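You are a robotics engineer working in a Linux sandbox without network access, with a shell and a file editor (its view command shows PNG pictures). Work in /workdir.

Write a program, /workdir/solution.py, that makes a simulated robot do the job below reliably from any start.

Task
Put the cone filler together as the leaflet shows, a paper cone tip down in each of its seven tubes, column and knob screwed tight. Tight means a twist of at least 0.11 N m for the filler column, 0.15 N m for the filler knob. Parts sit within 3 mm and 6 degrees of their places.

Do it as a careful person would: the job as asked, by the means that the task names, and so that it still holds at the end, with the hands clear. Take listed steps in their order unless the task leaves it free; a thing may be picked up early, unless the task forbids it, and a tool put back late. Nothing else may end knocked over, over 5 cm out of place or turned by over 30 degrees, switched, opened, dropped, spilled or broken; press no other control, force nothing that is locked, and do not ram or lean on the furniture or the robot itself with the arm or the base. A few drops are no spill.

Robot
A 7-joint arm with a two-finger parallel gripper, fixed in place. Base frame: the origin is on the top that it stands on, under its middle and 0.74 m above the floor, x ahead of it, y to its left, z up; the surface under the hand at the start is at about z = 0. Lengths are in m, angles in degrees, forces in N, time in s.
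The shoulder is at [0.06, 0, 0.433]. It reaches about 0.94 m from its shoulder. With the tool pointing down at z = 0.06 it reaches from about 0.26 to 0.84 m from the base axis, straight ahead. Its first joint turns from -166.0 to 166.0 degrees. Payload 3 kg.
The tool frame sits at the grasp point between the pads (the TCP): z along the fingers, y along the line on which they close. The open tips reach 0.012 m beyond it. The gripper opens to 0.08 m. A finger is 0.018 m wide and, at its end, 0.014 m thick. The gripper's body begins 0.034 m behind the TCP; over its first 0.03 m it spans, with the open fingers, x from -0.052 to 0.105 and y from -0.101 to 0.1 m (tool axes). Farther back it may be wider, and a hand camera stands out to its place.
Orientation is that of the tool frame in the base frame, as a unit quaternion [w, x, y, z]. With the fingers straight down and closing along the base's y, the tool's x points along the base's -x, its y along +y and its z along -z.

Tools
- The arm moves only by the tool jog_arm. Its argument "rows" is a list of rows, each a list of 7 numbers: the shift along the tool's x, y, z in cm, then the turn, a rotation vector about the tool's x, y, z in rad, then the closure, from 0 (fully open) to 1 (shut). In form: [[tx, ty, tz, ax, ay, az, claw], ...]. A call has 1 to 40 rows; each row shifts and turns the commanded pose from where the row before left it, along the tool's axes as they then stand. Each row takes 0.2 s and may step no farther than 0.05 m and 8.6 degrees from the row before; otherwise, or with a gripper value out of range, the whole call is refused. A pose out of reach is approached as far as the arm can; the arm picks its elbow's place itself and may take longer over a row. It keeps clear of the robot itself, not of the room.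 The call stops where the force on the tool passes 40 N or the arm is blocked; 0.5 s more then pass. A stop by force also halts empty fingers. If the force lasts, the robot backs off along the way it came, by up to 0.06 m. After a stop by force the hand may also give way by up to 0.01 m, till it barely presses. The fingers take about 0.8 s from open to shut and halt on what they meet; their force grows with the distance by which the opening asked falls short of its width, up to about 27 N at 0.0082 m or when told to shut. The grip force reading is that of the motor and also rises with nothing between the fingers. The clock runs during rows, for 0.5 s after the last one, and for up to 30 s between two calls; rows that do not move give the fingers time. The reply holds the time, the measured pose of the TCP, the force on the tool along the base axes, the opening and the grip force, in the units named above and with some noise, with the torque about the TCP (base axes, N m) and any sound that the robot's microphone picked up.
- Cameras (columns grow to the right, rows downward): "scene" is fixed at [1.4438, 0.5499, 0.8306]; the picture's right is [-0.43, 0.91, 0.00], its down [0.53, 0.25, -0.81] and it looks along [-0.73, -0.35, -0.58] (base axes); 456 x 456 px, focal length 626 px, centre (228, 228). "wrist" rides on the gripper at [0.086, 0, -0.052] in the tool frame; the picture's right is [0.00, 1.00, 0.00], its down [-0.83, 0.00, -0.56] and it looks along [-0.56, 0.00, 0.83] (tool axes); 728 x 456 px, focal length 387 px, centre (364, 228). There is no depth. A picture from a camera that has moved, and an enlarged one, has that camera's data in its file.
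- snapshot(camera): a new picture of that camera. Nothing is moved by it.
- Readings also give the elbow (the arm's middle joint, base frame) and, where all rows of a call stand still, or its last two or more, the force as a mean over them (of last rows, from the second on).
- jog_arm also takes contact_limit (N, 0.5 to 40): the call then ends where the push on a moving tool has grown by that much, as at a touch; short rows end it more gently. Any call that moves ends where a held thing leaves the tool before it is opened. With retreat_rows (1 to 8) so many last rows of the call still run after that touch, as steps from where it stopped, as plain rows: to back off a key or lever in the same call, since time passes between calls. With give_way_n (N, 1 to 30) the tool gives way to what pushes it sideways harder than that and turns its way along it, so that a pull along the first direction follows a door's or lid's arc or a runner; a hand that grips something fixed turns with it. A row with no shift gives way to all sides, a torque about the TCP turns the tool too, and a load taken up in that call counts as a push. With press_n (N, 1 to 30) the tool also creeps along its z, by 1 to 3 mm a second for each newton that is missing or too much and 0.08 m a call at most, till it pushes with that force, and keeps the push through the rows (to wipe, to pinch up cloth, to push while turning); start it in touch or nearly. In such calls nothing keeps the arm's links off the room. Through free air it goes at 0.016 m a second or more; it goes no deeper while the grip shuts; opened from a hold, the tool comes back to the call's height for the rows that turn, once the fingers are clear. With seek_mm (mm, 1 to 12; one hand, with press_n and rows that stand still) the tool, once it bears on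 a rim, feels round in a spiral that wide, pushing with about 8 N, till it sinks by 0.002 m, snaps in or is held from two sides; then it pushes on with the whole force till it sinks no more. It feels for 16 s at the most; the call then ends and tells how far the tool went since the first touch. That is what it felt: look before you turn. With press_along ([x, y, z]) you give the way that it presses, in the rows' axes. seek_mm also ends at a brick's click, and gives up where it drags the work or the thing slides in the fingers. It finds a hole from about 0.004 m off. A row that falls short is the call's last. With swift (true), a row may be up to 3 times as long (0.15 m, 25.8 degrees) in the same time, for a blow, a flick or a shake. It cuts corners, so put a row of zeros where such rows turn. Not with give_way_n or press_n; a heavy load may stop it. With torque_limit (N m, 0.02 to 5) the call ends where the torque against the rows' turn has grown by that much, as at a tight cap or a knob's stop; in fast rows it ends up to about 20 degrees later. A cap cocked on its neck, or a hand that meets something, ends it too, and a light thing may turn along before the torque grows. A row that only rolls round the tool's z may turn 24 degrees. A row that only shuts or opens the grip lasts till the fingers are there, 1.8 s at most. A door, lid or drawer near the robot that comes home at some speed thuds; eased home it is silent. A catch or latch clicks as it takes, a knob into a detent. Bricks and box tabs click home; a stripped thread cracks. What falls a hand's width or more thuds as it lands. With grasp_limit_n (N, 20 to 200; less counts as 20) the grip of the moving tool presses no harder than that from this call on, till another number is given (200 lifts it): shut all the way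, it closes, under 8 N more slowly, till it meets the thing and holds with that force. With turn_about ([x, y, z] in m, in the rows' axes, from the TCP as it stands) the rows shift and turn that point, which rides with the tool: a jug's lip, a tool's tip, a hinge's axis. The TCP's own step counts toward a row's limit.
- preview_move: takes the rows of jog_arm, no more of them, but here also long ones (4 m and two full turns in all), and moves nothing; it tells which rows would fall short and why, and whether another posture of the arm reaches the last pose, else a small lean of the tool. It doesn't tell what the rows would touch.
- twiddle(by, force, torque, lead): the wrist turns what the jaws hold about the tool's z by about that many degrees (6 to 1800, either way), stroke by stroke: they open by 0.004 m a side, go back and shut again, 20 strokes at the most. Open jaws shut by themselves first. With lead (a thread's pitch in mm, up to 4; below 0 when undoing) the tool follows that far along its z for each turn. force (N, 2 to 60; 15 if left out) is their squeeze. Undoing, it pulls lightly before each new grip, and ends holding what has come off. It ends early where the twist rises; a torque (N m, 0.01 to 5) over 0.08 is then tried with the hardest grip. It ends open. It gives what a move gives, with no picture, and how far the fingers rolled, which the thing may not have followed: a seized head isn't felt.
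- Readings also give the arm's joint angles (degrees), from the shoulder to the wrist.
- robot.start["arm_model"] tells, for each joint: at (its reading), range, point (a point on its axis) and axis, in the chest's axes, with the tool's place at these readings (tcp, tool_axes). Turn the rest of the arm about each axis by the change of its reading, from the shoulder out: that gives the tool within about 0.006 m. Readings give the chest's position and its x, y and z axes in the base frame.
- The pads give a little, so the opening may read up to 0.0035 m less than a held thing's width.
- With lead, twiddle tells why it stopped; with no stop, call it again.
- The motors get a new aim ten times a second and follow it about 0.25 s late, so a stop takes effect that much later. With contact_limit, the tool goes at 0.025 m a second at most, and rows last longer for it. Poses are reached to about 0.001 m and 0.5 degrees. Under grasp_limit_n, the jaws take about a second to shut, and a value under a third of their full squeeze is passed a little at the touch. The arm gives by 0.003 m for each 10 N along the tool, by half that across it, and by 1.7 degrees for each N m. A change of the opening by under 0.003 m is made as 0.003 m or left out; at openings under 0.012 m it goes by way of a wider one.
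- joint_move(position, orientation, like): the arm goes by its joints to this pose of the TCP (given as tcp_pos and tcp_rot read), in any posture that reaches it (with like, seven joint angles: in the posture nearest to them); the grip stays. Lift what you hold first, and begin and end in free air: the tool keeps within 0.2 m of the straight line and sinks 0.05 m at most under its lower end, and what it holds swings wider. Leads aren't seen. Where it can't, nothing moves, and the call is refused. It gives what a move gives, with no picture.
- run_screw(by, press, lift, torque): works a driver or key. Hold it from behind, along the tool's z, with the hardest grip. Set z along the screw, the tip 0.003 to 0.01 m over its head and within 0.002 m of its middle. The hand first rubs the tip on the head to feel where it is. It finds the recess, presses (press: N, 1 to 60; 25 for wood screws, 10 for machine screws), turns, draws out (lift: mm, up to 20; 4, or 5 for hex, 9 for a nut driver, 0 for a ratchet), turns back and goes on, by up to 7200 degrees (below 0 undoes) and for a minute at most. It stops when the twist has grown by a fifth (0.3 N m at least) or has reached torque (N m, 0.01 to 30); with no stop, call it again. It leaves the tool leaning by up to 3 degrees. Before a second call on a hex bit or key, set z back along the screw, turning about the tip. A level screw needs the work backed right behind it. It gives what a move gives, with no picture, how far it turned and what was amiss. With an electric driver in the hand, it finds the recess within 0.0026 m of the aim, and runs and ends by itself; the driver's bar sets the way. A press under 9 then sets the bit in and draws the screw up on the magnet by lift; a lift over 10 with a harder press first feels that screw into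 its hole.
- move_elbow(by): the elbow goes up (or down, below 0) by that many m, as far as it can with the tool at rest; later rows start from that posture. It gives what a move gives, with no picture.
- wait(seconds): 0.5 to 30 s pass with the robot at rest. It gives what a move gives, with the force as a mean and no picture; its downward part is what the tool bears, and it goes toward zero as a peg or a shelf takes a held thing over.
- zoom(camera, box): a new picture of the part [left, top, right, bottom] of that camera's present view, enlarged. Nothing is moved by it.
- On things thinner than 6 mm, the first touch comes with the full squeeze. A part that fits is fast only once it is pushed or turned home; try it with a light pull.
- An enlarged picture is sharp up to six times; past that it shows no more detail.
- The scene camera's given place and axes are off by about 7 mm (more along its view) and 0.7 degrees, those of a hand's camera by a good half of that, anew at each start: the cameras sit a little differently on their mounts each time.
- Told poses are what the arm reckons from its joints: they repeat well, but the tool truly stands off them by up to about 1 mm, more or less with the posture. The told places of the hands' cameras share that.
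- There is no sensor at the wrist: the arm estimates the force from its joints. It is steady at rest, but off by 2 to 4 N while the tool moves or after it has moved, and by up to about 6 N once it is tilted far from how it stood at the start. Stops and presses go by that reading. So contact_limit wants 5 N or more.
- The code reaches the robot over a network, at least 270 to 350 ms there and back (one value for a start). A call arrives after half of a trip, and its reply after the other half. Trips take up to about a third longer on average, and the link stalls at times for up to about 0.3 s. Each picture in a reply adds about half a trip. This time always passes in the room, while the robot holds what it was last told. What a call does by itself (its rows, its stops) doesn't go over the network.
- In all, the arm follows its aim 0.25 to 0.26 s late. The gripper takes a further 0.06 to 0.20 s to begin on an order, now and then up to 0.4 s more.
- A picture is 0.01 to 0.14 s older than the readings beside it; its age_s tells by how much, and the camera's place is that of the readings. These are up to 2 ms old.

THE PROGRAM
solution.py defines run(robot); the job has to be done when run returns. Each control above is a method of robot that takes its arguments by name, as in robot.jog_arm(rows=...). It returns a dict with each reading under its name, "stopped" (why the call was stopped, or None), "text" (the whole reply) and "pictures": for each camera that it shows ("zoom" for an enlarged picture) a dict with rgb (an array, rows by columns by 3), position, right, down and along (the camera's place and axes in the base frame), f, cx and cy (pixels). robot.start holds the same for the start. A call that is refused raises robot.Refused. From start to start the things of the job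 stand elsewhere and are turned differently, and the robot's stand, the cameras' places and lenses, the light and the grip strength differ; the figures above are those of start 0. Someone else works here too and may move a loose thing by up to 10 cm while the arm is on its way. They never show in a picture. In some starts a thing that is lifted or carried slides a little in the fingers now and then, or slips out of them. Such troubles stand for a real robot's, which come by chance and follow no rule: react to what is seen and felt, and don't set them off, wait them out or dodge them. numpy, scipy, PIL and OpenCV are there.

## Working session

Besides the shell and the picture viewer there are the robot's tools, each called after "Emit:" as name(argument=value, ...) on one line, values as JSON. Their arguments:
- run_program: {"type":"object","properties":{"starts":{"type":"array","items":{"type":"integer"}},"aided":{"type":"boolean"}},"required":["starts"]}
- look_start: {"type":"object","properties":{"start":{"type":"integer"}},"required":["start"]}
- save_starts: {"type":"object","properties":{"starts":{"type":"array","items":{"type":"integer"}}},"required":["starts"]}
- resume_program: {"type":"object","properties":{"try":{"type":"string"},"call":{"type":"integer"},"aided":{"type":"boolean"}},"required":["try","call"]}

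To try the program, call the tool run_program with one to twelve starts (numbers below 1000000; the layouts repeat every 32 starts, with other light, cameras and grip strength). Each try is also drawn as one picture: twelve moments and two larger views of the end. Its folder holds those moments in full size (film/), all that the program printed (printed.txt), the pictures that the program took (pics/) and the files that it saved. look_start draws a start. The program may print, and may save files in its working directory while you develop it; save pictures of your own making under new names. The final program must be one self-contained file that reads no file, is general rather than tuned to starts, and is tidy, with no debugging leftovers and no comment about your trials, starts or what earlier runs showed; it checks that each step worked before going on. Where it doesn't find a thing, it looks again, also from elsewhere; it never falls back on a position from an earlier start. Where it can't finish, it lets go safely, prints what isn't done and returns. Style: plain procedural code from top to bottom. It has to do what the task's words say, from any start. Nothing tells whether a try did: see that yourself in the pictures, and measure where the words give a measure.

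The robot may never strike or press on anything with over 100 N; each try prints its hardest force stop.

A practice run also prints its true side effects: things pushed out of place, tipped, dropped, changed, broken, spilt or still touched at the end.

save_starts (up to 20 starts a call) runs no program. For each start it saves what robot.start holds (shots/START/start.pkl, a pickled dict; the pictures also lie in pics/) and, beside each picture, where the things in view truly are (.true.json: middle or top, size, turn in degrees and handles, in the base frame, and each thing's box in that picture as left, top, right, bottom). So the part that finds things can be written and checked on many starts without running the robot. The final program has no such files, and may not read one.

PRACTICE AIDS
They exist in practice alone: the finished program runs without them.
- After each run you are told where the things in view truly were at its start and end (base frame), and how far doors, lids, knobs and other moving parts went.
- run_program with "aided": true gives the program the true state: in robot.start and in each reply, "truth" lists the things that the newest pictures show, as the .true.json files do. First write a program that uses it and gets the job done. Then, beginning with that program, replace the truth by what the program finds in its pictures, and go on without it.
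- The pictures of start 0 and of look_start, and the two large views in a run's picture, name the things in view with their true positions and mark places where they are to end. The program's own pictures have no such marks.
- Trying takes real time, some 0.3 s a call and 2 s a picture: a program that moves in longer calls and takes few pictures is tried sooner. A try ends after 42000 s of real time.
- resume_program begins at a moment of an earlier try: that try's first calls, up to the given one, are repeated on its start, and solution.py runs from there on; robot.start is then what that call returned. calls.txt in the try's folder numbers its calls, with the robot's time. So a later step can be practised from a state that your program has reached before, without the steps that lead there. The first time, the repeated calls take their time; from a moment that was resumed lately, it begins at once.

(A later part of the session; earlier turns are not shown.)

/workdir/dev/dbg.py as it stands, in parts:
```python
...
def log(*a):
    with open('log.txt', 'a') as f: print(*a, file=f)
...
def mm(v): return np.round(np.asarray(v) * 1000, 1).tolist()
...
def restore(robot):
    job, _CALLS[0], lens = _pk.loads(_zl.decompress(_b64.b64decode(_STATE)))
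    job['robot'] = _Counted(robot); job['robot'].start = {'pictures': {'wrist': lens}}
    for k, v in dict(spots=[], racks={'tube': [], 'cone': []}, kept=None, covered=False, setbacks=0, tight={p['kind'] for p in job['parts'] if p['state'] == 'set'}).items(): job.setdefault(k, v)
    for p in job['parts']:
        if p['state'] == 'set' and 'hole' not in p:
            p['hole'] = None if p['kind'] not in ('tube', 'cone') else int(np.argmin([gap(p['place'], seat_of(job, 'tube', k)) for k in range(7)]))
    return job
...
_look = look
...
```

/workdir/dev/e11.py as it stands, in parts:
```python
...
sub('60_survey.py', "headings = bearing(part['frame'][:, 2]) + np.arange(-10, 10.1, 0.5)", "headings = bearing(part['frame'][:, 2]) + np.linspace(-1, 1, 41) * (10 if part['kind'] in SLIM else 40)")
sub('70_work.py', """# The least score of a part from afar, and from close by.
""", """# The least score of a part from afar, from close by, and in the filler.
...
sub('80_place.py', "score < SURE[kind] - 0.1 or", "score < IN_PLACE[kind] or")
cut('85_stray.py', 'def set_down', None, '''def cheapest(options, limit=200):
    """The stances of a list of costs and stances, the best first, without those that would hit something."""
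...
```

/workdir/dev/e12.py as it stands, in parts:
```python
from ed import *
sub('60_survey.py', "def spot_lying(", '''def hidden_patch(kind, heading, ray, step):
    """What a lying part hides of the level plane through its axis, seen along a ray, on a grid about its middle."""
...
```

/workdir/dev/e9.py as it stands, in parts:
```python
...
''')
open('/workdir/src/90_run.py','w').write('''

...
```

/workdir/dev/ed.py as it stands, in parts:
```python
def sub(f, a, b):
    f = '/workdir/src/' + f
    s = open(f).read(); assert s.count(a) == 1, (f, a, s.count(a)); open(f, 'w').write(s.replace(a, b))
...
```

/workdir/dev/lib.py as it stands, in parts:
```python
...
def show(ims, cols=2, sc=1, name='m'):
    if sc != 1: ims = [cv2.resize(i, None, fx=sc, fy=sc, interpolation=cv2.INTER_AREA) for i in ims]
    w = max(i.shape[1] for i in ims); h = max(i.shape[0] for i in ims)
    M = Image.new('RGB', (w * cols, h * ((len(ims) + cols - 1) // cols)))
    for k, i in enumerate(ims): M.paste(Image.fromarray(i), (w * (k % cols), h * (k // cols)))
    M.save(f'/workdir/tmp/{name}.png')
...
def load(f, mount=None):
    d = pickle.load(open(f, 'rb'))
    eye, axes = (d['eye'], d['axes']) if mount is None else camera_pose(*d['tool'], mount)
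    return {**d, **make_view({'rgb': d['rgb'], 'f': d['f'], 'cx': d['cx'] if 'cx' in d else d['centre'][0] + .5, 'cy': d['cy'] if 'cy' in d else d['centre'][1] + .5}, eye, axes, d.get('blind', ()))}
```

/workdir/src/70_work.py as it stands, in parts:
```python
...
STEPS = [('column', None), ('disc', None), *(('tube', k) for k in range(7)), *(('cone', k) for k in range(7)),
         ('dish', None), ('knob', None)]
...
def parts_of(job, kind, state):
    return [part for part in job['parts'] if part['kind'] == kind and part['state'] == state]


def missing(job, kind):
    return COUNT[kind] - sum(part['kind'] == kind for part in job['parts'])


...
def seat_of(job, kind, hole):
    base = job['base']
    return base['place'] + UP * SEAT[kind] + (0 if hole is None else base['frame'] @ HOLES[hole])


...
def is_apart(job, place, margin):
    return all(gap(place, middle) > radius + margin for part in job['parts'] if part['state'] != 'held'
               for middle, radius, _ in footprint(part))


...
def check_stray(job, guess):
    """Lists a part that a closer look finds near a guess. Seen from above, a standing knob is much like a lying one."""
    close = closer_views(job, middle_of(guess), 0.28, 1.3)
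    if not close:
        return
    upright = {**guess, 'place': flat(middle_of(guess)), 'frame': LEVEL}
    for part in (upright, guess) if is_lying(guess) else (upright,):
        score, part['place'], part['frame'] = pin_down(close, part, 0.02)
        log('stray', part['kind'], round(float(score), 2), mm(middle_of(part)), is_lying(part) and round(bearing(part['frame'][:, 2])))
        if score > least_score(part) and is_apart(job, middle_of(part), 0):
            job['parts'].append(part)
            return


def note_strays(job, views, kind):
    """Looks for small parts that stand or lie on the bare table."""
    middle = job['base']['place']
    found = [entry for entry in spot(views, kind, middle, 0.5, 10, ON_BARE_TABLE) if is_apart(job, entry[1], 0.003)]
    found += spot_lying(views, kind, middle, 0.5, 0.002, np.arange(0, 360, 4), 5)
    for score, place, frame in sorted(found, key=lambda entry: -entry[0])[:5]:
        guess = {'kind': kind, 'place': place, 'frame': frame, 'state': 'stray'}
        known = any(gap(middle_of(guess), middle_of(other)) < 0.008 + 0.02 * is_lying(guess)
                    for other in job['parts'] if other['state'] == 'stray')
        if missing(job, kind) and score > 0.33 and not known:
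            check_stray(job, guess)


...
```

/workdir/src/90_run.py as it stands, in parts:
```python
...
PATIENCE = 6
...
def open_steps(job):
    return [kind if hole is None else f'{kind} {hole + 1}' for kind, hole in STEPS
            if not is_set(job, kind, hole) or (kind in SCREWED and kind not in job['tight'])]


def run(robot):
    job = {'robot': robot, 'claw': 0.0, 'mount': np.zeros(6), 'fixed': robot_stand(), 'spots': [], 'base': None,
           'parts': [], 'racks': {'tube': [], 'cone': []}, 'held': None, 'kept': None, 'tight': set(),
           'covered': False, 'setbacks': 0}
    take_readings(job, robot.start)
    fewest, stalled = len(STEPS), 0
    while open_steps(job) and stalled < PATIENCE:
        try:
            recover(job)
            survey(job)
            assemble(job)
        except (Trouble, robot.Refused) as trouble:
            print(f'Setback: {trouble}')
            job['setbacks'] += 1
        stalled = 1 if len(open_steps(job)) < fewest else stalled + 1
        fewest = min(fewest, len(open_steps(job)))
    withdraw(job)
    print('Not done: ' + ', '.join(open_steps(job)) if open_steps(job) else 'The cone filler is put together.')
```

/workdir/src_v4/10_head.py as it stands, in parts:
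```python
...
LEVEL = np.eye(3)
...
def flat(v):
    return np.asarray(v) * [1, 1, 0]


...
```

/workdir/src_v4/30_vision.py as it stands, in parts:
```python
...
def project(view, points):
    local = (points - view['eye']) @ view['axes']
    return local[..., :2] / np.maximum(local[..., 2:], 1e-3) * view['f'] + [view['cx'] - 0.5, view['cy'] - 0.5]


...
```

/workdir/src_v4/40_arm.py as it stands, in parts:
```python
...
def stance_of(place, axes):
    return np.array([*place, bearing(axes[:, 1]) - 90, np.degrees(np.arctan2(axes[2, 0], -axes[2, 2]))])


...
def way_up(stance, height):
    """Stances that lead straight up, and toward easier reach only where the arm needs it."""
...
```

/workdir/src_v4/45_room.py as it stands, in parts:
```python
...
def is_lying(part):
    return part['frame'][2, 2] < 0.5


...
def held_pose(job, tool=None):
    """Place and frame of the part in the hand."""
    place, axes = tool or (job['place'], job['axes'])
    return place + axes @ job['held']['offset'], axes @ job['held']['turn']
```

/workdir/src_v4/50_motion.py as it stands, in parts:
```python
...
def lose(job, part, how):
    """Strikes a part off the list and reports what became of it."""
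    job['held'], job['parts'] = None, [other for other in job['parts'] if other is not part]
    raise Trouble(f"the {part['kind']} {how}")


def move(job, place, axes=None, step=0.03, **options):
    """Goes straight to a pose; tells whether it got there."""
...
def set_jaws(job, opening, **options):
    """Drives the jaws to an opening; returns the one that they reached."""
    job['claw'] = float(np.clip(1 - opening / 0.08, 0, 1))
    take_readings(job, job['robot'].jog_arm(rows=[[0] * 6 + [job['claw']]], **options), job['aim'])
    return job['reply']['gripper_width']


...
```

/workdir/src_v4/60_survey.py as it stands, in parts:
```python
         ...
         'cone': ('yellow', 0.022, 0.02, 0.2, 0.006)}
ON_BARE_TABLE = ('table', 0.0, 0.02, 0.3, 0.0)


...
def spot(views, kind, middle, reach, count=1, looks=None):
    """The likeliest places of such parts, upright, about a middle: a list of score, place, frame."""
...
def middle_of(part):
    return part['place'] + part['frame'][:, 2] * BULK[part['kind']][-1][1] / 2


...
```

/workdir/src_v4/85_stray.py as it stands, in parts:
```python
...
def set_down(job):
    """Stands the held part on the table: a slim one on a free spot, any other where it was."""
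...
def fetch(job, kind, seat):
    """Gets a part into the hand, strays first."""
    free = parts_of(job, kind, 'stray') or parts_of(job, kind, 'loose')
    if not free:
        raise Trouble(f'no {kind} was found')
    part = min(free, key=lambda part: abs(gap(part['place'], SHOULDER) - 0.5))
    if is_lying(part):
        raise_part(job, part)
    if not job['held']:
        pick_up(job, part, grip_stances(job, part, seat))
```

Emit:
run_program(starts=[33,34,38,41,45], aided=true)

```text
start 33: the program ran to its end; ended at 1309 s after 598 calls; force stops 0; side effects: none; picture: runs/044_start33/film.png
truly, at the start (base frame, m): filler base middle [0.07, -0.529, 0.017], turned 13.0 degrees; guide disc middle [-0.017, -0.754, 0.011], turned -25.0 degrees; cone tube middle [0.196, -0.81, 0.059], turned 98.0 degrees; paper cone middle [0.254, -0.393, 0.061], turned 92.0 degrees; cone tube middle [0.19, -0.768, 0.059], turned 98.0 degrees; paper cone middle [0.252, -0.351, 0.061], turned 92.0 degrees; cone tube middle [0.184, -0.726, 0.059], turned 98.0 degrees; paper cone middle [0.25, -0.309, 0.061], turned 92.0 degrees; cone tube middle [0.179, -0.685, 0.059], turned 98.0 degrees; paper cone middle [0.249, -0.267, 0.061], turned 92.0 degrees; cone tube middle [0.143, -0.796, 0.059], turned 98.0 degrees; paper cone middle [0.203, -0.374, 0.061], turned 92.0 degrees; cone tube middle [0.138, -0.754, 0.059], turned 98.0 degrees; paper cone middle [0.201, -0.332, 0.061], turned 92.0 degrees; cone tube middle [0.132, -0.712, 0.059], turned 98.0 degrees; paper cone middle [0.2, -0.29, 0.061], turned 92.0 degrees
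truly, at the end (base frame, m): filler base middle [0.07, -0.529, 0.017], turned 13.0 degrees; guide disc middle [0.07, -0.529, 0.073], turned -45.0 degrees; cone tube middle [0.093, -0.565, 0.063], turned -122.0 degrees; paper cone middle [0.112, -0.533, 0.069], turned 106.0 degrees; cone tube middle [0.03, -0.543, 0.063], turned -93.0 degrees; paper cone middle [0.1, -0.498, 0.069], turned 70.0 degrees; cone tube middle [0.065, -0.486, 0.063], turned 160.0 degrees; paper cone middle [0.032, -0.505, 0.069], turned -6.0 degrees; cone tube middle [0.112, -0.533, 0.063], turned -156.0 degrees; paper cone middle [0.056, -0.568, 0.069], turned 30.0 degrees; cone tube middle [0.056, -0.569, 0.063], turned -134.0 degrees; paper cone middle [0.064, -0.486, 0.069], turned 116.0 degrees; cone tube middle [0.033, -0.506, 0.063], turned -177.0 degrees; paper cone middle [0.031, -0.543, 0.069], turned 64.0 degrees; paper cone middle [0.092, -0.565, 0.069], turned 46.0 degrees; filling dish middle [0.07, -0.529, 0.129], turned 151.0 degrees
Setback: the tube was dropped on purpose
Setback: the cone was dropped on purpose
The cone filler is put together.

start 34: the program ran to its end; ended at 1275 s after 595 calls; force stops 0; side effects: none; picture: runs/044_start34/film.png
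truly, at the start (base frame, m): filler base middle [0.267, -0.371, 0.017], turned -137.0 degrees; guide disc middle [0.455, -0.541, 0.011], turned -10.0 degrees; cone tube middle [0.581, -0.422, 0.059], turned 127.0 degrees; paper cone middle [0.328, -0.144, 0.061], turned 121.0 degrees; cone tube middle [0.556, -0.388, 0.059], turned 127.0 degrees; paper cone middle [0.306, -0.108, 0.061], turned 121.0 degrees; cone tube middle [0.531, -0.355, 0.059], turned 127.0 degrees; paper cone middle [0.284, -0.072, 0.061], turned 121.0 degrees; cone tube middle [0.505, -0.321, 0.059], turned 127.0 degrees; paper cone middle [0.262, -0.036, 0.061], turned 121.0 degrees; cone tube middle [0.529, -0.435, 0.059], turned 127.0 degrees; paper cone middle [0.274, -0.152, 0.061], turned 121.0 degrees; cone tube middle [0.503, -0.402, 0.059], turned 127.0 degrees; paper cone middle [0.252, -0.116, 0.061], turned 121.0 degrees; cone tube middle [0.478, -0.368, 0.059], turned 127.0 degrees; paper cone middle [0.231, -0.08, 0.061], turned 121.0 degrees
truly, at the end (base frame, m): filler base middle [0.266, -0.371, 0.017], turned -137.0 degrees; guide disc middle [0.266, -0.371, 0.073], turned 17.0 degrees; cone tube middle [0.296, -0.403, 0.063], turned -170.0 degrees; paper cone middle [0.309, -0.37, 0.069], turned 109.0 degrees; cone tube middle [0.229, -0.393, 0.063], turned -91.0 degrees; paper cone middle [0.291, -0.337, 0.069], turned 137.0 degrees; cone tube middle [0.254, -0.33, 0.063], turned 166.0 degrees; paper cone middle [0.227, -0.354, 0.069], turned -10.0 degrees; cone tube middle [0.309, -0.368, 0.063], turned 27.0 degrees; paper cone middle [0.26, -0.414, 0.069], turned 49.0 degrees; cone tube middle [0.26, -0.414, 0.063], turned -159.0 degrees; paper cone middle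 [0.255, -0.33, 0.069], turned -46.0 degrees; cone tube middle [0.226, -0.356, 0.063], turned -3.0 degrees; paper cone middle [0.229, -0.392, 0.069], turned 72.0 degrees; cone tube middle [0.29, -0.336, 0.063], turned -110.0 degrees; paper cone middle [0.295, -0.403, 0.069], turned 92.0 degrees
Setback: the tube was dropped on purpose
Setback: the cone was dropped on purpose
The cone filler is put together.

start 38: the program ran to its end; ended at 698 s after 312 calls; force stops 0; side effects: none; picture: runs/044_start38/film.png
truly, at the start (base frame, m): filler base middle [0.428, -0.12, 0.017], turned -94.0 degrees; guide disc middle [0.213, -0.059, 0.011], turned 157.0 degrees; cone tube middle [0.157, -0.231, 0.059], turned -32.0 degrees; paper cone middle [0.671, -0.23, 0.061], turned 2.0 degrees; cone tube middle [0.193, -0.253, 0.059], turned -32.0 degrees; paper cone middle [0.713, -0.229, 0.061], turned 2.0 degrees; cone tube middle [0.229, -0.275, 0.059], turned -32.0 degrees; paper cone middle [0.755, -0.227, 0.061], turned 2.0 degrees; cone tube middle [0.264, -0.297, 0.059], turned -32.0 degrees; paper cone middle [0.796, -0.226, 0.061], turned 2.0 degrees; cone tube middle [0.201, -0.199, 0.059], turned -32.0 degrees; paper cone middle [0.69, -0.179, 0.061], turned 2.0 degrees; cone tube middle [0.237, -0.221, 0.059], turned -32.0 degrees; paper cone middle [0.732, -0.178, 0.061], turned 2.0 degrees; cone tube middle [0.273, -0.243, 0.059], turned -32.0 degrees; paper cone middle [0.774, -0.177, 0.061], turned 2.0 degrees
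truly, at the end (base frame, m): filler base middle [0.428, -0.12, 0.017], turned -94.0 degrees; guide disc middle [0.428, -0.121, 0.073], turned 110.0 degrees; cone tube middle [0.157, -0.231, 0.059], turned -32.0 degrees; paper cone middle [0.671, -0.23, 0.061], turned 2.0 degrees; cone tube middle [0.193, -0.253, 0.059], turned -32.0 degrees; paper cone middle [0.713, -0.229, 0.061], turned 2.0 degrees; cone tube middle [0.229, -0.275, 0.059], turned -32.0 degrees; paper cone middle [0.755, -0.227, 0.061], turned 2.0 degrees; cone tube middle [0.457, -0.089, 0.063], turned 59.0 degrees; paper cone middle [0.796, -0.226, 0.061], turned 2.0 degrees; cone tube middle [0.201, -0.199, 0.059], turned -32.0 degrees; paper cone middle [0.69, -0.179, 0.061], turned 2.0 degrees; cone tube middle [0.237, -0.221, 0.059], turned -32.0 degrees; paper cone middle [0.732, -0.178, 0.061], turned 2.0 degrees; cone tube middle [0.344, -0.106, 0.009], turned -6.0 degrees; paper cone middle [0.774, -0.177, 0.061], turned 2.0 degrees
Setback: the tube was dropped on purpose
Setback: the tube is out of reach
Setback: the tube is out of reach
Setback: the tube is out of reach
Setback: the tube is out of reach
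Setback: the tube is out of reach
Not done: tube 2, tube 3, tube 4, tube 5, tube 6, tube 7, cone 1, cone 2, cone 3, cone 4, cone 5, cone 6, cone 7, dish, knob

start 41: the program ran to its end; ended at 1269 s after 602 calls; force stops 0; side effects: none; picture: runs/044_start41/film.png
truly, at the start (base frame, m): filler base middle [0.5, -0.032, 0.017], turned 84.0 degrees; guide disc middle [0.772, -0.064, 0.011], turned 76.0 degrees; cone tube middle [0.784, 0.107, 0.059], turned 168.0 degrees; paper cone middle [0.34, 0.147, 0.061], turned 167.0 degrees; cone tube middle [0.743, 0.116, 0.059], turned 168.0 degrees; paper cone middle [0.299, 0.156, 0.061], turned 167.0 degrees; cone tube middle [0.702, 0.125, 0.059], turned 168.0 degrees; paper cone middle [0.258, 0.166, 0.061], turned 167.0 degrees; cone tube middle [0.661, 0.134, 0.059], turned 168.0 degrees; paper cone middle [0.217, 0.175, 0.061], turned 167.0 degrees; cone tube middle [0.753, 0.063, 0.059], turned 168.0 degrees; paper cone middle [0.308, 0.103, 0.061], turned 167.0 degrees; cone tube middle [0.712, 0.071, 0.059], turned 168.0 degrees; paper cone middle [0.267, 0.112, 0.061], turned 167.0 degrees; cone tube middle [0.671, 0.08, 0.059], turned 168.0 degrees; paper cone middle [0.226, 0.122, 0.061], turned 167.0 degrees
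truly, at the end (base frame, m): filler base middle [0.5, -0.032, 0.017], turned 84.0 degrees; guide disc middle [0.5, -0.032, 0.073], turned -21.0 degrees; cone tube middle [0.536, -0.055, 0.063], turned -14.0 degrees; paper cone middle [0.54, -0.019, 0.069], turned 157.0 degrees; cone tube middle [0.469, -0.062, 0.063], turned -68.0 degrees; paper cone middle [0.516, 0.007, 0.069], turned 148.0 degrees; paper cone middle [0.458, -0.026, 0.069], turned -97.0 degrees; cone tube middle [0.54, -0.019, 0.063], turned -135.0 degrees; paper cone middle [0.47, -0.061, 0.069], turned 29.0 degrees; cone tube middle [0.504, -0.075, 0.063], turned -126.0 degrees; paper cone middle [0.478, 0.005, 0.069], turned 158.0 degrees; cone tube middle [0.457, -0.026, 0.063], turned 10.0 degrees; paper cone middle [0.502, -0.075, 0.069], turned 121.0 degrees; cone tube middle [0.515, 0.008, 0.063], turned -69.0 degrees; paper cone middle [0.536, -0.054, 0.069], turned 152.0 degrees; filling dish middle [0.5, -0.032, 0.129], turned 77.0 degrees
Setback: the tube was dropped on purpose
Setback: the cone was dropped on purpose
The cone filler is put together.

start 45: the program ran to its end; ended at 1101 s after 521 calls; force stops 0; side effects: none; picture: runs/044_start45/film.png
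truly, at the start (base frame, m): filler base middle [0.507, 0.032, 0.017], turned 21.0 degrees; guide disc middle [0.701, -0.01, 0.011], turned 113.0 degrees; cone tube middle [0.852, 0.16, 0.059], turned 178.0 degrees; paper cone middle [0.322, 0.203, 0.061], turned 157.0 degrees; cone tube middle [0.81, 0.162, 0.059], turned 178.0 degrees; paper cone middle [0.284, 0.219, 0.061], turned 157.0 degrees; cone tube middle [0.768, 0.163, 0.059], turned 178.0 degrees; paper cone middle [0.245, 0.236, 0.061], turned 157.0 degrees; cone tube middle [0.726, 0.165, 0.059], turned 178.0 degrees; paper cone middle [0.206, 0.252, 0.061], turned 157.0 degrees; cone tube middle [0.829, 0.111, 0.059], turned 178.0 degrees; paper cone middle [0.283, 0.165, 0.061], turned 157.0 degrees; cone tube middle [0.787, 0.112, 0.059], turned 178.0 degrees; paper cone middle [0.244, 0.181, 0.061], turned 157.0 degrees; cone tube middle [0.745, 0.114, 0.059], turned 178.0 degrees; paper cone middle [0.206, 0.198, 0.061], turned 157.0 degrees
truly, at the end (base frame, m): filler base middle [0.507, 0.032, 0.017], turned 21.0 degrees; guide disc middle [0.508, 0.032, 0.073], turned 73.0 degrees; cone tube middle [0.504, -0.01, 0.063], turned -51.0 degrees; paper cone middle [0.322, 0.203, 0.061], turned 157.0 degrees; cone tube middle [0.467, 0.045, 0.063], turned -139.0 degrees; paper cone middle [0.284, 0.219, 0.061], turned 157.0 degrees; cone tube middle [0.529, 0.069, 0.063], turned 115.0 degrees; paper cone middle [0.245, 0.236, 0.061], turned 157.0 degrees; cone tube middle [0.549, 0.038, 0.063], turned 27.0 degrees; paper cone middle [0.206, 0.252, 0.061], turned 157.0 degrees; cone tube middle [0.472, 0.009, 0.063], turned 171.0 degrees; paper cone middle [0.283, 0.165, 0.061], turned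 157.0 degrees; cone tube middle [0.492, 0.073, 0.063], turned -61.0 degrees; paper cone middle [0.244, 0.181, 0.061], turned 157.0 degrees; cone tube middle [0.727, 0.11, 0.079], turned 180.0 degrees; paper cone middle [0.206, 0.198, 0.061], turned 157.0 degrees
Setback: the disc slipped out of the fingers
Setback: the tube was dropped on purpose
Setback: no tube was found
Setback: no tube was found
Setback: no tube was found
Setback: no tube was found
Setback: no tube was found
Setback: no tube was found
Not done: tube 7, cone 1, cone 2, cone 3, cone 4, cone 5, cone 6, cone 7, dish, knob
```

```bash
cd /workdir/dev && python3 - <<'E'
from ed import *
sub('60_survey.py', "ON_BARE_TABLE = ('table', 0.0, 0.02, 0.3, 0.0)\n", "ON_BARE_TABLE, ON_A_RACK = ('table', 0.0, 0.02, 0.3, 0.0), ('yellow', 0.026, 0.02, 0.2, 0.026)\n")
sub('70_work.py', """    found = [entry for entry in spot(views, kind, middle, 0.5, 10, ON_BARE_TABLE) if is_apart(job, entry[1], 0.003)]
""", """    found = [entry for looks in (ON_BARE_TABLE, ON_A_RACK) for entry in spot(views, kind, middle, 0.5, 10, looks)
             if is_apart(job, entry[1], 0.003)]
""")
sub('70_work.py', "'''" if False else '''"""Looks for small parts that stand or lie on the bare table."""''', '''"""Looks for small parts that lie on the bare table, or stand on it or on a rack."""''')
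sub('70_work.py', """    upright = {**guess, 'place': flat(middle_of(guess)), 'frame': LEVEL}
    for part in (upright, guess) if is_lying(guess) else (upright,):
""", """    upright = {**guess, 'place': flat(middle_of(guess)), 'frame': LEVEL}
    for part in (upright, guess) if is_lying(guess) else (guess,):
""")
sub('85_stray.py', '''    """Gets a part into the hand, strays first."""
    free = parts_of(job, kind, 'stray') or parts_of(job, kind, 'loose')
''', '''    """Gets a part into the hand: strays first, unless the job is stuck."""
    strays, loose = parts_of(job, kind, 'stray'), parts_of(job, kind, 'loose')
    free = (strays or loose) if job['stalled'] < 2 else (loose or strays)
''')
sub('90_run.py', "'covered': False, 'setbacks': 0}", "'covered': False, 'setbacks': 0, 'stalled': 0}")
sub('90_run.py', """    fewest, stalled = len(STEPS), 0
    while open_steps(job) and stalled < PATIENCE:""", """    fewest = len(STEPS)
    while open_steps(job) and job['stalled'] < PATIENCE:""")
sub('90_run.py', "        stalled = 1 if len(open_steps(job)) < fewest else stalled + 1", "        job['stalled'] = 1 if len(open_steps(job)) < fewest else job['stalled'] + 1")
E
sed -i "s/dict(spots=\[\], racks/dict(stalled=0, spots=[], racks/" dbg.py
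cat > y4.py <<'E'

def assemble(job):
    rng = job.setdefault('rng', np.random.default_rng(int(abs(job['base']['place'][0]) * 1e6)))
    todo = job.setdefault('todo', ['knob', 'disc', 'knob', 'dish', 'column', 'knob', 'column', 'knob', 'disc', 'dish'])
    job['stalled'] = 0
    while todo:
        kind = todo[0]
        if job.get('tried') == len(todo): todo.pop(0); log('SKIP', kind); continue
        job['tried'] = len(todo)
        seat = seat_of(job, kind, None)
        if job['held'] and job['held']['kind'] != kind: set_down(job)
        if not job['held']: fetch(job, kind, seat)
        todo.pop(0)
        if len(todo) < 3: set_down(job); continue
        h, share = rng.uniform(0.05, 0.15), max(0, rng.uniform(-0.3, 0.4))
        if share: h = 0.15
        for s in way_up(stance_of(*job['aim']), job['aim'][0][2] + h)[1:]: move(job, s[:3])
        if share: move(job, job['aim'][0] + flat(seat - job['aim'][0]) * share)
        log('DROP', kind, round(h, 3), round(share, 2), mm(held_pose(job)[0]))
        part = job['held']; job['held'] = None
        set_jaws(job, 0.05)
        lose(job, part, 'dropped')
    job['stalled'] = 100
_take_stock = take_stock
def take_stock(job, views, more):
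    _take_stock(job, views, more)
    log('HAVE', [(p['kind'], p['state'], is_lying(p), np.round(p['place'][:2], 3).tolist()) for p in job['parts'] if p['kind'] not in ('base', 'tube', 'cone')], missing(job, 'tube'), missing(job, 'cone'))
E
cd ..; python3 dev/mk.py y4 && python3 -c "import solution"; python3 - <<'E'
import sys; sys.path.insert(0,'/workdir/dev')
from lib import *
import re
d='/workdir/runs/044_start45'
L=[l for l in open(d+'/log.txt') if l.startswith(('  look','TROUBLE'))]
k=[i for i,l in enumerate(L) if 'no tube' in l][0]
idx=[int(l.split()[1]) for l in L[k+1:k+5]]
vs=[load(f'{d}/{i:03d}_look.pkl') for i in idx]
for looks in (ON_BARE_TABLE, ON_A_RACK):
    t=time.time(); print([(round(float(e[0]),2), mm(e[1])) for e in spot(vs,'tube',np.array([.507,.032,0]),.5,10,looks)][:4], time.time()-t)
E
```

```text
[(0.46, [697.0, 158.7, 0.0]), (0.42, [741.0, 107.4, 0.0]), (0.32, [337.7, 54.7, 0.0]), (0.3, [384.3, -132.0, 0.0])] 4.388590335845947
[(0.61, [529.0, 70.0, 26.0]), (0.61, [549.0, 39.4, 26.0]), (0.6, [468.3, 46.0, 26.0]), (0.58, [493.7, 73.3, 26.0])] 1.3238375186920166
```

Emit:
run_program(starts=[64,65,66,68])

```text
start 64: the program ran to its end; ended at 853 s after 441 calls; force stops 0; side effects: none; picture: runs/045_start64/film.png
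truly, at the start (base frame, m): filler base middle [0.488, 0.069, 0.017], turned 178.0 degrees; guide disc middle [0.732, 0.034, 0.011], turned 113.0 degrees; cone tube middle [0.822, 0.222, 0.059], turned -175.0 degrees; paper cone middle [0.339, 0.272, 0.061], turned -177.0 degrees; cone tube middle [0.78, 0.219, 0.059], turned -175.0 degrees; paper cone middle [0.297, 0.27, 0.061], turned -177.0 degrees; cone tube middle [0.738, 0.215, 0.059], turned -175.0 degrees; paper cone middle [0.255, 0.268, 0.061], turned -177.0 degrees; cone tube middle [0.696, 0.212, 0.059], turned -175.0 degrees; paper cone middle [0.213, 0.266, 0.061], turned -177.0 degrees; cone tube middle [0.805, 0.17, 0.059], turned -175.0 degrees; paper cone middle [0.32, 0.221, 0.061], turned -177.0 degrees; cone tube middle [0.763, 0.167, 0.059], turned -175.0 degrees; paper cone middle [0.278, 0.219, 0.061], turned -177.0 degrees; cone tube middle [0.721, 0.164, 0.059], turned -175.0 degrees; paper cone middle [0.236, 0.217, 0.061], turned -177.0 degrees
truly, at the end (base frame, m): filler base middle [0.488, 0.069, 0.017], turned 178.0 degrees; guide disc middle [0.732, 0.034, 0.011], turned 113.0 degrees; cone tube middle [0.822, 0.222, 0.059], turned -175.0 degrees; paper cone middle [0.339, 0.272, 0.061], turned -177.0 degrees; cone tube middle [0.78, 0.219, 0.059], turned -175.0 degrees; paper cone middle [0.297, 0.27, 0.061], turned -177.0 degrees; cone tube middle [0.738, 0.215, 0.059], turned -175.0 degrees; paper cone middle [0.255, 0.268, 0.061], turned -177.0 degrees; cone tube middle [0.696, 0.212, 0.059], turned -175.0 degrees; paper cone middle [0.213, 0.266, 0.061], turned -177.0 degrees; cone tube middle [0.805, 0.17, 0.059], turned -175.0 degrees; paper cone middle [0.32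, 0.221, 0.061], turned -177.0 degrees; cone tube middle [0.763, 0.167, 0.059], turned -175.0 degrees; paper cone middle [0.278, 0.219, 0.061], turned -177.0 degrees; cone tube middle [0.721, 0.164, 0.059], turned -175.0 degrees; paper cone middle [0.236, 0.217, 0.061], turned -177.0 degrees
Setback: the knob dropped
Setback: the disc dropped
Setback: the knob dropped
Setback: the dish dropped
Setback: the column dropped
Setback: the knob dropped
Setback: the column dropped
Setback: the hand met something on its way down to the knob
Not done: column, disc, tube 1, tube 2, tube 3, tube 4, tube 5, tube 6, tube 7, cone 1, cone 2, cone 3, cone 4, cone 5, cone 6, cone 7, dish, knob

start 65: the program ran to its end; ended at 770 s after 370 calls; force stops 0; side effects: none; picture: runs/045_start65/film.png
truly, at the start (base frame, m): filler base middle [0.07, -0.529, 0.017], turned 13.0 degrees; guide disc middle [-0.017, -0.754, 0.011], turned -25.0 degrees; cone tube middle [0.196, -0.81, 0.059], turned 98.0 degrees; paper cone middle [0.254, -0.393, 0.061], turned 92.0 degrees; cone tube middle [0.19, -0.768, 0.059], turned 98.0 degrees; paper cone middle [0.252, -0.351, 0.061], turned 92.0 degrees; cone tube middle [0.184, -0.726, 0.059], turned 98.0 degrees; paper cone middle [0.25, -0.309, 0.061], turned 92.0 degrees; cone tube middle [0.179, -0.685, 0.059], turned 98.0 degrees; paper cone middle [0.249, -0.267, 0.061], turned 92.0 degrees; cone tube middle [0.143, -0.796, 0.059], turned 98.0 degrees; paper cone middle [0.203, -0.374, 0.061], turned 92.0 degrees; cone tube middle [0.138, -0.754, 0.059], turned 98.0 degrees; paper cone middle [0.201, -0.332, 0.061], turned 92.0 degrees; cone tube middle [0.132, -0.712, 0.059], turned 98.0 degrees;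 paper cone middle [0.2, -0.29, 0.061], turned 92.0 degrees
truly, at the end (base frame, m): filler base middle [0.07, -0.529, 0.017], turned 13.0 degrees; guide disc middle [-0.017, -0.758, 0.011], turned -21.0 degrees; cone tube middle [0.196, -0.81, 0.059], turned 98.0 degrees; paper cone middle [0.254, -0.393, 0.061], turned 92.0 degrees; cone tube middle [0.19, -0.768, 0.059], turned 98.0 degrees; paper cone middle [0.252, -0.351, 0.061], turned 92.0 degrees; cone tube middle [0.184, -0.726, 0.059], turned 98.0 degrees; paper cone middle [0.25, -0.309, 0.061], turned 92.0 degrees; cone tube middle [0.179, -0.685, 0.059], turned 98.0 degrees; paper cone middle [0.249, -0.267, 0.061], turned 92.0 degrees; cone tube middle [0.143, -0.796, 0.059], turned 98.0 degrees; paper cone middle [0.203, -0.374, 0.061], turned 92.0 degrees; cone tube middle [0.138, -0.754, 0.059], turned 98.0 degrees; paper cone middle [0.201, -0.332, 0.061], turned 92.0 degrees; cone tube middle [0.132, -0.712, 0.059], turned 98.0 degrees; paper cone middle [0.2, -0.29, 0.061], turned 92.0 degrees
Setback: the knob is not where it was
Setback: the disc slipped out of the fingers
Setback: the knob dropped
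Setback: the dish dropped
Setback: the column dropped
Setback: the knob dropped
Setback: no column was found
Not done: column, disc, tube 1, tube 2, tube 3, tube 4, tube 5, tube 6, tube 7, cone 1, cone 2, cone 3, cone 4, cone 5, cone 6, cone 7, dish, knob

start 66: the program ran to its end; ended at 958 s after 444 calls; force stops 0; side effects: none; picture: runs/045_start66/film.png
truly, at the start (base frame, m): filler base middle [0.267, -0.371, 0.017], turned -137.0 degrees; guide disc middle [0.455, -0.541, 0.011], turned -10.0 degrees; cone tube middle [0.581, -0.422, 0.059], turned 127.0 degrees; paper cone middle [0.328, -0.144, 0.061], turned 121.0 degrees; cone tube middle [0.556, -0.388, 0.059], turned 127.0 degrees; paper cone middle [0.306, -0.108, 0.061], turned 121.0 degrees; cone tube middle [0.531, -0.355, 0.059], turned 127.0 degrees; paper cone middle [0.284, -0.072, 0.061], turned 121.0 degrees; cone tube middle [0.505, -0.321, 0.059], turned 127.0 degrees; paper cone middle [0.262, -0.036, 0.061], turned 121.0 degrees; cone tube middle [0.529, -0.435, 0.059], turned 127.0 degrees; paper cone middle [0.274, -0.152, 0.061], turned 121.0 degrees; cone tube middle [0.503, -0.402, 0.059], turned 127.0 degrees; paper cone middle [0.252, -0.116, 0.061], turned 121.0 degrees; cone tube middle [0.478, -0.368, 0.059], turned 127.0 degrees; paper cone middle [0.231, -0.08, 0.061], turned 121.0 degrees
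truly, at the end (base frame, m): filler base middle [0.267, -0.371, 0.017], turned -137.0 degrees; guide disc middle [0.396, -0.488, 0.011], turned -10.0 degrees; cone tube middle [0.581, -0.422, 0.059], turned 127.0 degrees; paper cone middle [0.328, -0.144, 0.061], turned 121.0 degrees; cone tube middle [0.556, -0.388, 0.059], turned 127.0 degrees; paper cone middle [0.306, -0.108, 0.061], turned 121.0 degrees; cone tube middle [0.531, -0.355, 0.059], turned 127.0 degrees; paper cone middle [0.284, -0.072, 0.061], turned 121.0 degrees; cone tube middle [0.505, -0.321, 0.059], turned 127.0 degrees; paper cone middle [0.262, -0.036, 0.061], turned 121.0 degrees; cone tube middle [0.529, -0.435, 0.059], turned 127.0 degrees; paper cone middle [0.274, -0.152, 0.061], turned 121.0 degrees; cone tube middle [0.503, -0.402, 0.059], turned 127.0 degrees; paper cone middle [0.252, -0.116, 0.061], turned 121.0 degrees; cone tube middle [0.478, -0.368, 0.059], turned 127.0 degrees; paper cone middle [0.231, -0.08, 0.061], turned 121.0 degrees
Setback: the knob dropped
Setback: the disc dropped
Setback: the knob dropped
Setback: the dish dropped
Setback: the column dropped
Setback: the jaws missed the knob
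Setback: the column dropped
Not done: column, disc, tube 1, tube 2, tube 3, tube 4, tube 5, tube 6, tube 7, cone 1, cone 2, cone 3, cone 4, cone 5, cone 6, cone 7, dish, knob

start 68: the program ran to its end; ended at 1105 s after 526 calls; force stops 0; side effects: filler column on the floor; filler knob on the floor; filler dish was dropped, not set down; filler column was dropped, not set down; picture: runs/045_start68/film.png
truly, at the start (base frame, m): filler base middle [0.275, 0.399, 0.017], turned 137.0 degrees; guide disc middle [0.487, 0.457, 0.011], turned 31.0 degrees; cone tube middle [0.434, 0.642, 0.059], turned -145.0 degrees; paper cone middle [0.089, 0.34, 0.061], turned -155.0 degrees; cone tube middle [0.4, 0.618, 0.059], turned -145.0 degrees; paper cone middle [0.051, 0.322, 0.061], turned -155.0 degrees; cone tube middle [0.365, 0.594, 0.059], turned -145.0 degrees; paper cone middle [0.013, 0.304, 0.061], turned -155.0 degrees; cone tube middle [0.331, 0.57, 0.059], turned -145.0 degrees; paper cone middle [-0.025, 0.286, 0.061], turned -155.0 degrees; cone tube middle [0.445, 0.589, 0.059], turned -145.0 degrees; paper cone middle [0.092, 0.286, 0.061], turned -155.0 degrees; cone tube middle [0.411, 0.565, 0.059], turned -145.0 degrees; paper cone middle [0.054, 0.268, 0.061], turned -155.0 degrees; cone tube middle [0.376, 0.541, 0.059], turned -145.0 degrees; paper cone middle [0.016, 0.25, 0.061], turned -155.0 degrees
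truly, at the end (base frame, m): filler base middle [0.275, 0.399, 0.017], turned 137.0 degrees; guide disc middle [0.486, 0.455, 0.011], turned 26.0 degrees; cone tube middle [0.434, 0.642, 0.059], turned -145.0 degrees; paper cone middle [0.089, 0.34, 0.061], turned -155.0 degrees; cone tube middle [0.4, 0.618, 0.059], turned -145.0 degrees; paper cone middle [0.051, 0.322, 0.061], turned -155.0 degrees; cone tube middle [0.365, 0.594, 0.059], turned -145.0 degrees; paper cone middle [0.013, 0.304, 0.061], turned -155.0 degrees; cone tube middle [0.331, 0.57, 0.059], turned -145.0 degrees; paper cone middle [-0.025, 0.286, 0.061], turned -155.0 degrees; cone tube middle [0.445, 0.589, 0.059], turned -145.0 degrees; paper cone middle [0.092, 0.286, 0.061], turned -155.0 degrees; cone tube middle [0.411, 0.565, 0.059], turned -145.0 degrees; paper cone middle [0.054, 0.268, 0.061], turned -155.0 degrees; cone tube middle [0.376, 0.541, 0.059], turned -145.0 degrees; paper cone middle [0.016, 0.25, 0.061], turned -155.0 degrees
Setback: the knob dropped
Setback: the disc dropped
Setback: the knob dropped
Setback: the dish dropped
Setback: the column dropped
Setback: the knob dropped
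Setback: the column dropped
Setback: no knob was found
Not done: column, disc, tube 1, tube 2, tube 3, tube 4, tube 5, tube 6, tube 7, cone 1, cone 2, cone 3, cone 4, cone 5, cone 6, cone 7, dish, knob
```

```bash
cd /workdir; for r in runs/045*; do echo == $r; grep -E "^(DROP|TROUBLE|stray|HAVE|SKIP|sight (knob|column)|held|Trace|EXC)" $r/log.txt | sed -e "s/'//g" -e 's/(disc, loose, [^]]*])//' -e 's/(dish, loose, [^]]*])//' -e 's/np.False_/up/g; s/np.True_/LY/g' -e 's/ turned.*//' | grep -v -E "^sight.* 0\.[6-9]" | cut -c1-130; done
```

```text
== runs/045_start64
HAVE [, , (knob, loose, up, [0.404, -0.053]), (column, loose, up, [0.468, 0.252])] 0 0
DROP knob 0.074 0 [403.4, -52.0, 109.9]
HAVE [, , (knob, loose, up, [0.404, -0.053]), (column, loose, up, [0.468, 0.253])] 0 0
DROP disc 0.096 0 [732.0, 33.6, 132.1]
HAVE [, , (knob, loose, up, [0.402, -0.053]), (column, loose, up, [0.468, 0.252])] 0 0
DROP knob 0.15 0.25 [424.3, -22.1, 185.2]
HAVE [, , (knob, loose, up, [0.424, -0.022]), (column, loose, up, [0.468, 0.252])] 0 0
DROP dish 0.09 0 [270.9, 46.1, 125.1]
HAVE [, , (knob, loose, up, [0.424, -0.023]), (column, loose, up, [0.468, 0.252])] 0 0
sight column 0.57 [-0.5, 4.5, -0.0] [467.1, 256.8, 10.0]
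DROP column 0.119 0 [466.7, 256.6, 163.7]
HAVE [, , (knob, loose, up, [0.424, -0.023]), (column, loose, up, [0.468, 0.251])] 0 0
DROP knob 0.15 0.23 [438.7, -0.6, 184.0]
stray knob 0.42 [335.4, -120.8, 12.5] False
stray knob 0.8 [337.7, -127.6, 15.7] -140
HAVE [, , (column, loose, up, [0.468, 0.252]), (knob, stray, LY, [0.347, -0.12])] 0 0
sight column 0.56 [-0.2, 5.1, 0.0] [467.5, 257.4, 10.0]
DROP column 0.15 0.08 [468.9, 242.3, 194.8]
stray knob 0.46 [331.9, -130.0, 12.5] False
stray knob 0.8 [337.0, -127.6, 15.7] -140
HAVE [, , (column, loose, up, [0.47, 0.238]), (knob, stray, LY, [0.347, -0.12])] 0 0
stray knob 0.17 [541.3, -172.4, 38.5] False
stray knob 0.46 [334.7, -121.2, 12.5] False
stray knob 0.42 [337.4, -119.5, 12.5] False
stray knob 0.79 [337.7, -127.6, 15.7] -142
HAVE [, , (column, loose, up, [0.47, 0.236]), (knob, stray, LY, [0.348, -0.12])] 0 0
SKIP knob
held disc 1 score 0.74 moved [0.0, 0.0, 0.3]
held dish 1 score 0.80 moved [-0.3, 0.0, 0.1]
== runs/045_start65
HAVE [, , (knob, loose, up, [0.196, -0.598]), (column, loose, up, [0.248, -0.518])] 0 0
sight knob 0.07 [1.2, 1.0, 0.0] [197.9, -598.2, 0.0]
HAVE [, , (knob, loose, up, [0.264, -0.645]), (column, loose, up, [0.248, -0.518])] 0 0
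SKIP knob
HAVE [, , (knob, loose, up, [0.264, -0.645]), (column, loose, up, [0.248, -0.519])] 0 0
DROP knob 0.15 0.12 [239.7, -632.3, 185.3]
HAVE [, , (knob, loose, up, [0.241, -0.63]), (column, loose, up, [0.249, -0.518])] 0 0
DROP dish 0.15 0.27 [54.0, -374.9, 184.9]
HAVE [, , (knob, loose, up, [0.24, -0.629]), (column, loose, up, [0.248, -0.518])] 0 0
DROP column 0.15 0.18 [217.2, -520.1, 195.1]
stray column 0.06 [213.2, -508.1, 65.0] False
stray column 0.26 [210.4, -517.3, 12.0] 166
HAVE [, , (knob, loose, up, [0.24, -0.63])] 0 0
DROP knob 0.15 0.11 [221.6, -620.9, 184.7]
stray column 0.06 [214.6, -521.3, 65.0] False
stray column 0.26 [210.4, -517.4, 12.0] 166
HAVE [, , (knob, loose, up, [0.224, -0.619])] 0 0
stray column 0.06 [214.7, -522.7, 65.0] False
stray column 0.26 [210.4, -517.3, 12.0] 166
HAVE [, , (knob, loose, up, [0.224, -0.619])] 0 0
SKIP column
held knob 1 score 0.46 moved [0.0, 0.3, -0.3]
held disc 1 score 0.73 moved [0.1, 0.3, -0.1]
held dish 1 score 0.75 moved [0.3, 0.3, 0.3]
== runs/045_start66
HAVE [, , (knob, loose, up, [0.394, -0.17]), (column, loose, up, [0.394, -0.284])] 0 0
DROP knob 0.15 0.06 [385.1, -183.5, 185.2]
HAVE [, , (knob, loose, up, [0.391, -0.179]), (column, loose, up, [0.394, -0.284])] 0 0
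DROP disc 0.15 0.32 [394.5, -485.9, 185.1]
HAVE [, , (knob, loose, up, [0.39, -0.179]), (column, loose, up, [0.394, -0.283])] 0 0
DROP knob 0.113 0 [390.2, -179.0, 148.8]
stray knob 0.42 [407.2, -141.8, 12.5] False
stray knob 0.7 [408.2, -142.6, 15.7] 46
HAVE [, , (column, loose, up, [0.393, -0.285]), (knob, stray, LY, [0.4, -0.152])] 0 0
DROP dish 0.15 0.13 [123.7, -229.6, 185.3]
stray knob 0.4 [407.8, -141.7, 12.5] False
stray knob 0.69 [408.2, -141.9, 15.7] 46
HAVE [, , (column, loose, up, [0.393, -0.285]), (knob, stray, LY, [0.4, -0.151])] 0 0
DROP column 0.15 0.19 [369.0, -301.5, 194.7]
stray knob 0.4 [407.7, -141.8, 12.5] False
stray knob 0.69 [408.2, -142.0, 15.7] 46
HAVE [, , (column, loose, up, [0.37, -0.301]), (knob, stray, LY, [0.4, -0.151])] 0 0
sight knob 0.45 [-6.5, 5.4, 0.0] [389.1, -149.2, 15.7]
stray knob 0.36 [411.4, -145.9, 12.5] False
stray knob 0.74 [411.6, -145.9, 15.7] 46
HAVE [, , (column, loose, up, [0.368, -0.301]), (knob, stray, LY, [0.403, -0.155])] 0 0
SKIP knob
DROP column 0.059 0 [368.3, -300.7, 104.5]
stray column 0.42 [371.5, -304.2, 65.0] False
stray column 0.18 [502.0, -338.4, 91.0] False
stray knob 0.37 [410.8, -145.7, 12.5] False
stray knob 0.74 [411.6, -145.9, 15.7] 46
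HAVE [, , (knob, stray, LY, [0.403, -0.155])] 0 0
sight knob 0.49 [-3.6, -0.6, 0.0] [395.8, -158.1, 15.7]
held knob 1 score 0.56 moved [0.0, -0.5, -0.4]
held disc 1 score 0.69 moved [0.7, -0.4, 0.2]
held dish 1 score 0.80 moved [0.2, -0.4, -0.1]
== runs/045_start68
HAVE [, , (knob, loose, up, [0.137, 0.43]), (column, loose, up, [0.213, 0.523])] 0 0
DROP knob 0.15 0.01 [139.4, 431.7, 184.7]
HAVE [, , (knob, loose, up, [0.138, 0.431]), (column, loose, up, [0.214, 0.524])] 0 0
DROP disc 0.061 0 [488.0, 457.2, 95.0]
HAVE [, , (knob, loose, up, [0.138, 0.43]), (column, loose, up, [0.213, 0.524])] 0 0
DROP knob 0.055 0 [137.6, 431.7, 90.2]
HAVE [, , (knob, loose, up, [0.138, 0.43]), (column, loose, up, [0.214, 0.523])] 0 0
DROP dish 0.144 0 [209.9, 192.9, 178.2]
HAVE [, , (knob, loose, up, [0.139, 0.431]), (column, loose, up, [0.213, 0.524])] 0 0
DROP column 0.112 0 [213.5, 523.7, 157.6]
stray column 0.19 [184.2, 426.7, 65.0] False
stray column 0.63 [172.0, 413.9, 12.0] -127
HAVE [, , (knob, loose, up, [0.139, 0.43]), (column, stray, LY, [0.212, 0.465])] 0 0
DROP knob 0.15 0.22 [168.9, 424.9, 184.9]
stray column 0.21 [184.0, 426.7, 65.0] False
stray column 0.64 [172.0, 413.8, 12.0] -127
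stray knob 0.16 [482.0, 257.6, 38.5] False
stray knob 0.41 [523.3, 319.7, 38.5] False
stray knob 0.26 [511.1, 417.6, 12.5] False
stray knob 0.38 [512.3, 413.7, 15.7] -54
stray knob 0.2 [523.9, 466.6, 12.5] False
stray knob 0.33 [522.3, 487.8, 15.7] 44
stray knob 0.17 [482.5, 399.7, 12.5] False
stray knob 0.33 [471.6, 409.0, 15.7] -108
HAVE [, , (column, stray, LY, [0.212, 0.465])] 0 0
sight column 0.59 [1.3, -1.1, 0.0] [212.9, 464.3, 12.0]
sight column 0.59 [-0.7, 0.0, 0.0] [212.2, 464.3, 12.0]
sight column 0.5 [5.1, -12.2, -1.8] [153.5, 410.4, 12.0]
sight column 0.49 [0.7, -0.7, 0.0] [154.2, 409.7, 12.0]
held column 2 score 0.35 moved [-13.0, -0.2, -8.7]
DROP column 0.15 0.12 [109.2, 443.2, 184.9]
stray knob 0.48 [485.2, 277.6, 38.5] False
stray knob 0.2 [525.4, 464.8, 12.5] False
stray knob 0.33 [522.9, 487.1, 15.7] 42
stray knob 0.41 [523.2, 317.3, 38.5] False
stray knob 0.27 [509.5, 416.7, 12.5] False
stray knob 0.39 [510.8, 414.4, 15.7] -60
stray knob 0.2 [454.9, 434.0, 12.5] False
stray knob 0.33 [440.7, 441.2, 15.7] -166
HAVE [, ] 0 0
stray knob 0.45 [485.3, 276.5, 38.5] False
stray knob 0.42 [522.7, 318.9, 38.5] False
stray knob 0.17 [522.4, 470.4, 12.5] False
stray knob 0.33 [523.0, 487.0, 15.7] 40
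stray knob 0.16 [480.9, 400.1, 12.5] False
stray knob 0.33 [471.6, 409.0, 15.7] -108
stray knob 0.22 [459.9, 491.2, 12.5] False
stray knob 0.33 [481.5, 501.8, 15.7] 98
HAVE [, ] 0 0
SKIP knob
held disc 1 score 0.77 moved [-0.1, -0.3, 0.3]
held dish 2 score 0.76 moved [-2.1, -0.1, 3.6]
```

```bash
cd /workdir && grep -B14 "TROUBLE the hand met" runs/045_start64/log.txt | sed -e 's/ q \[[^]]*\]//' -e 's/ M \[[^]]*\]//' | cut -c1-140; grep -B11 "TROUBLE the jaws missed" runs/045_start66/log.txt | sed -e 's/ q \[[^]]*\]//' -e 's/ M \[[^]]*\]//' | cut -c1-140; cat > dev/k1.py <<'E'
from lib import *
import re
ims=[]
for run,pat in (('045_start64','TROUBLE the hand met'),('045_start66','TROUBLE the jaws missed')):
    d='/workdir/runs/'+run; looks=[]; st=[]
    for l in open(d+'/log.txt'):
        if l.startswith('  look'): looks.append(int(l.split()[1]))
        if l.startswith('stray knob'): st=looks[-2:]
        if l.startswith(pat): break
    print(st, looks[-2:])
    for k in st+looks[-2:]:
        v=load(f'{d}/{k:03d}_look.pkl'); p=[p for p in v['parts'] if p['kind']=='knob']
        c=np.array([364,228]) if k in st else project(v,middle_of(p[0]))
        im=cv2.resize(v['rgb'],None,fx=1,fy=1)
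        x,y=np.clip(c.astype(int),[130,130],[728-130,456-130]); ims.append(cv2.resize(im[y-130:y+130,x-130:x+130],None,fx=1.3,fy=1.3))
show(ims,4)
E
cd dev; python3 k1.py
```

```text
[128, 129] [134, 135]
[119, 120] [130, 131]
```

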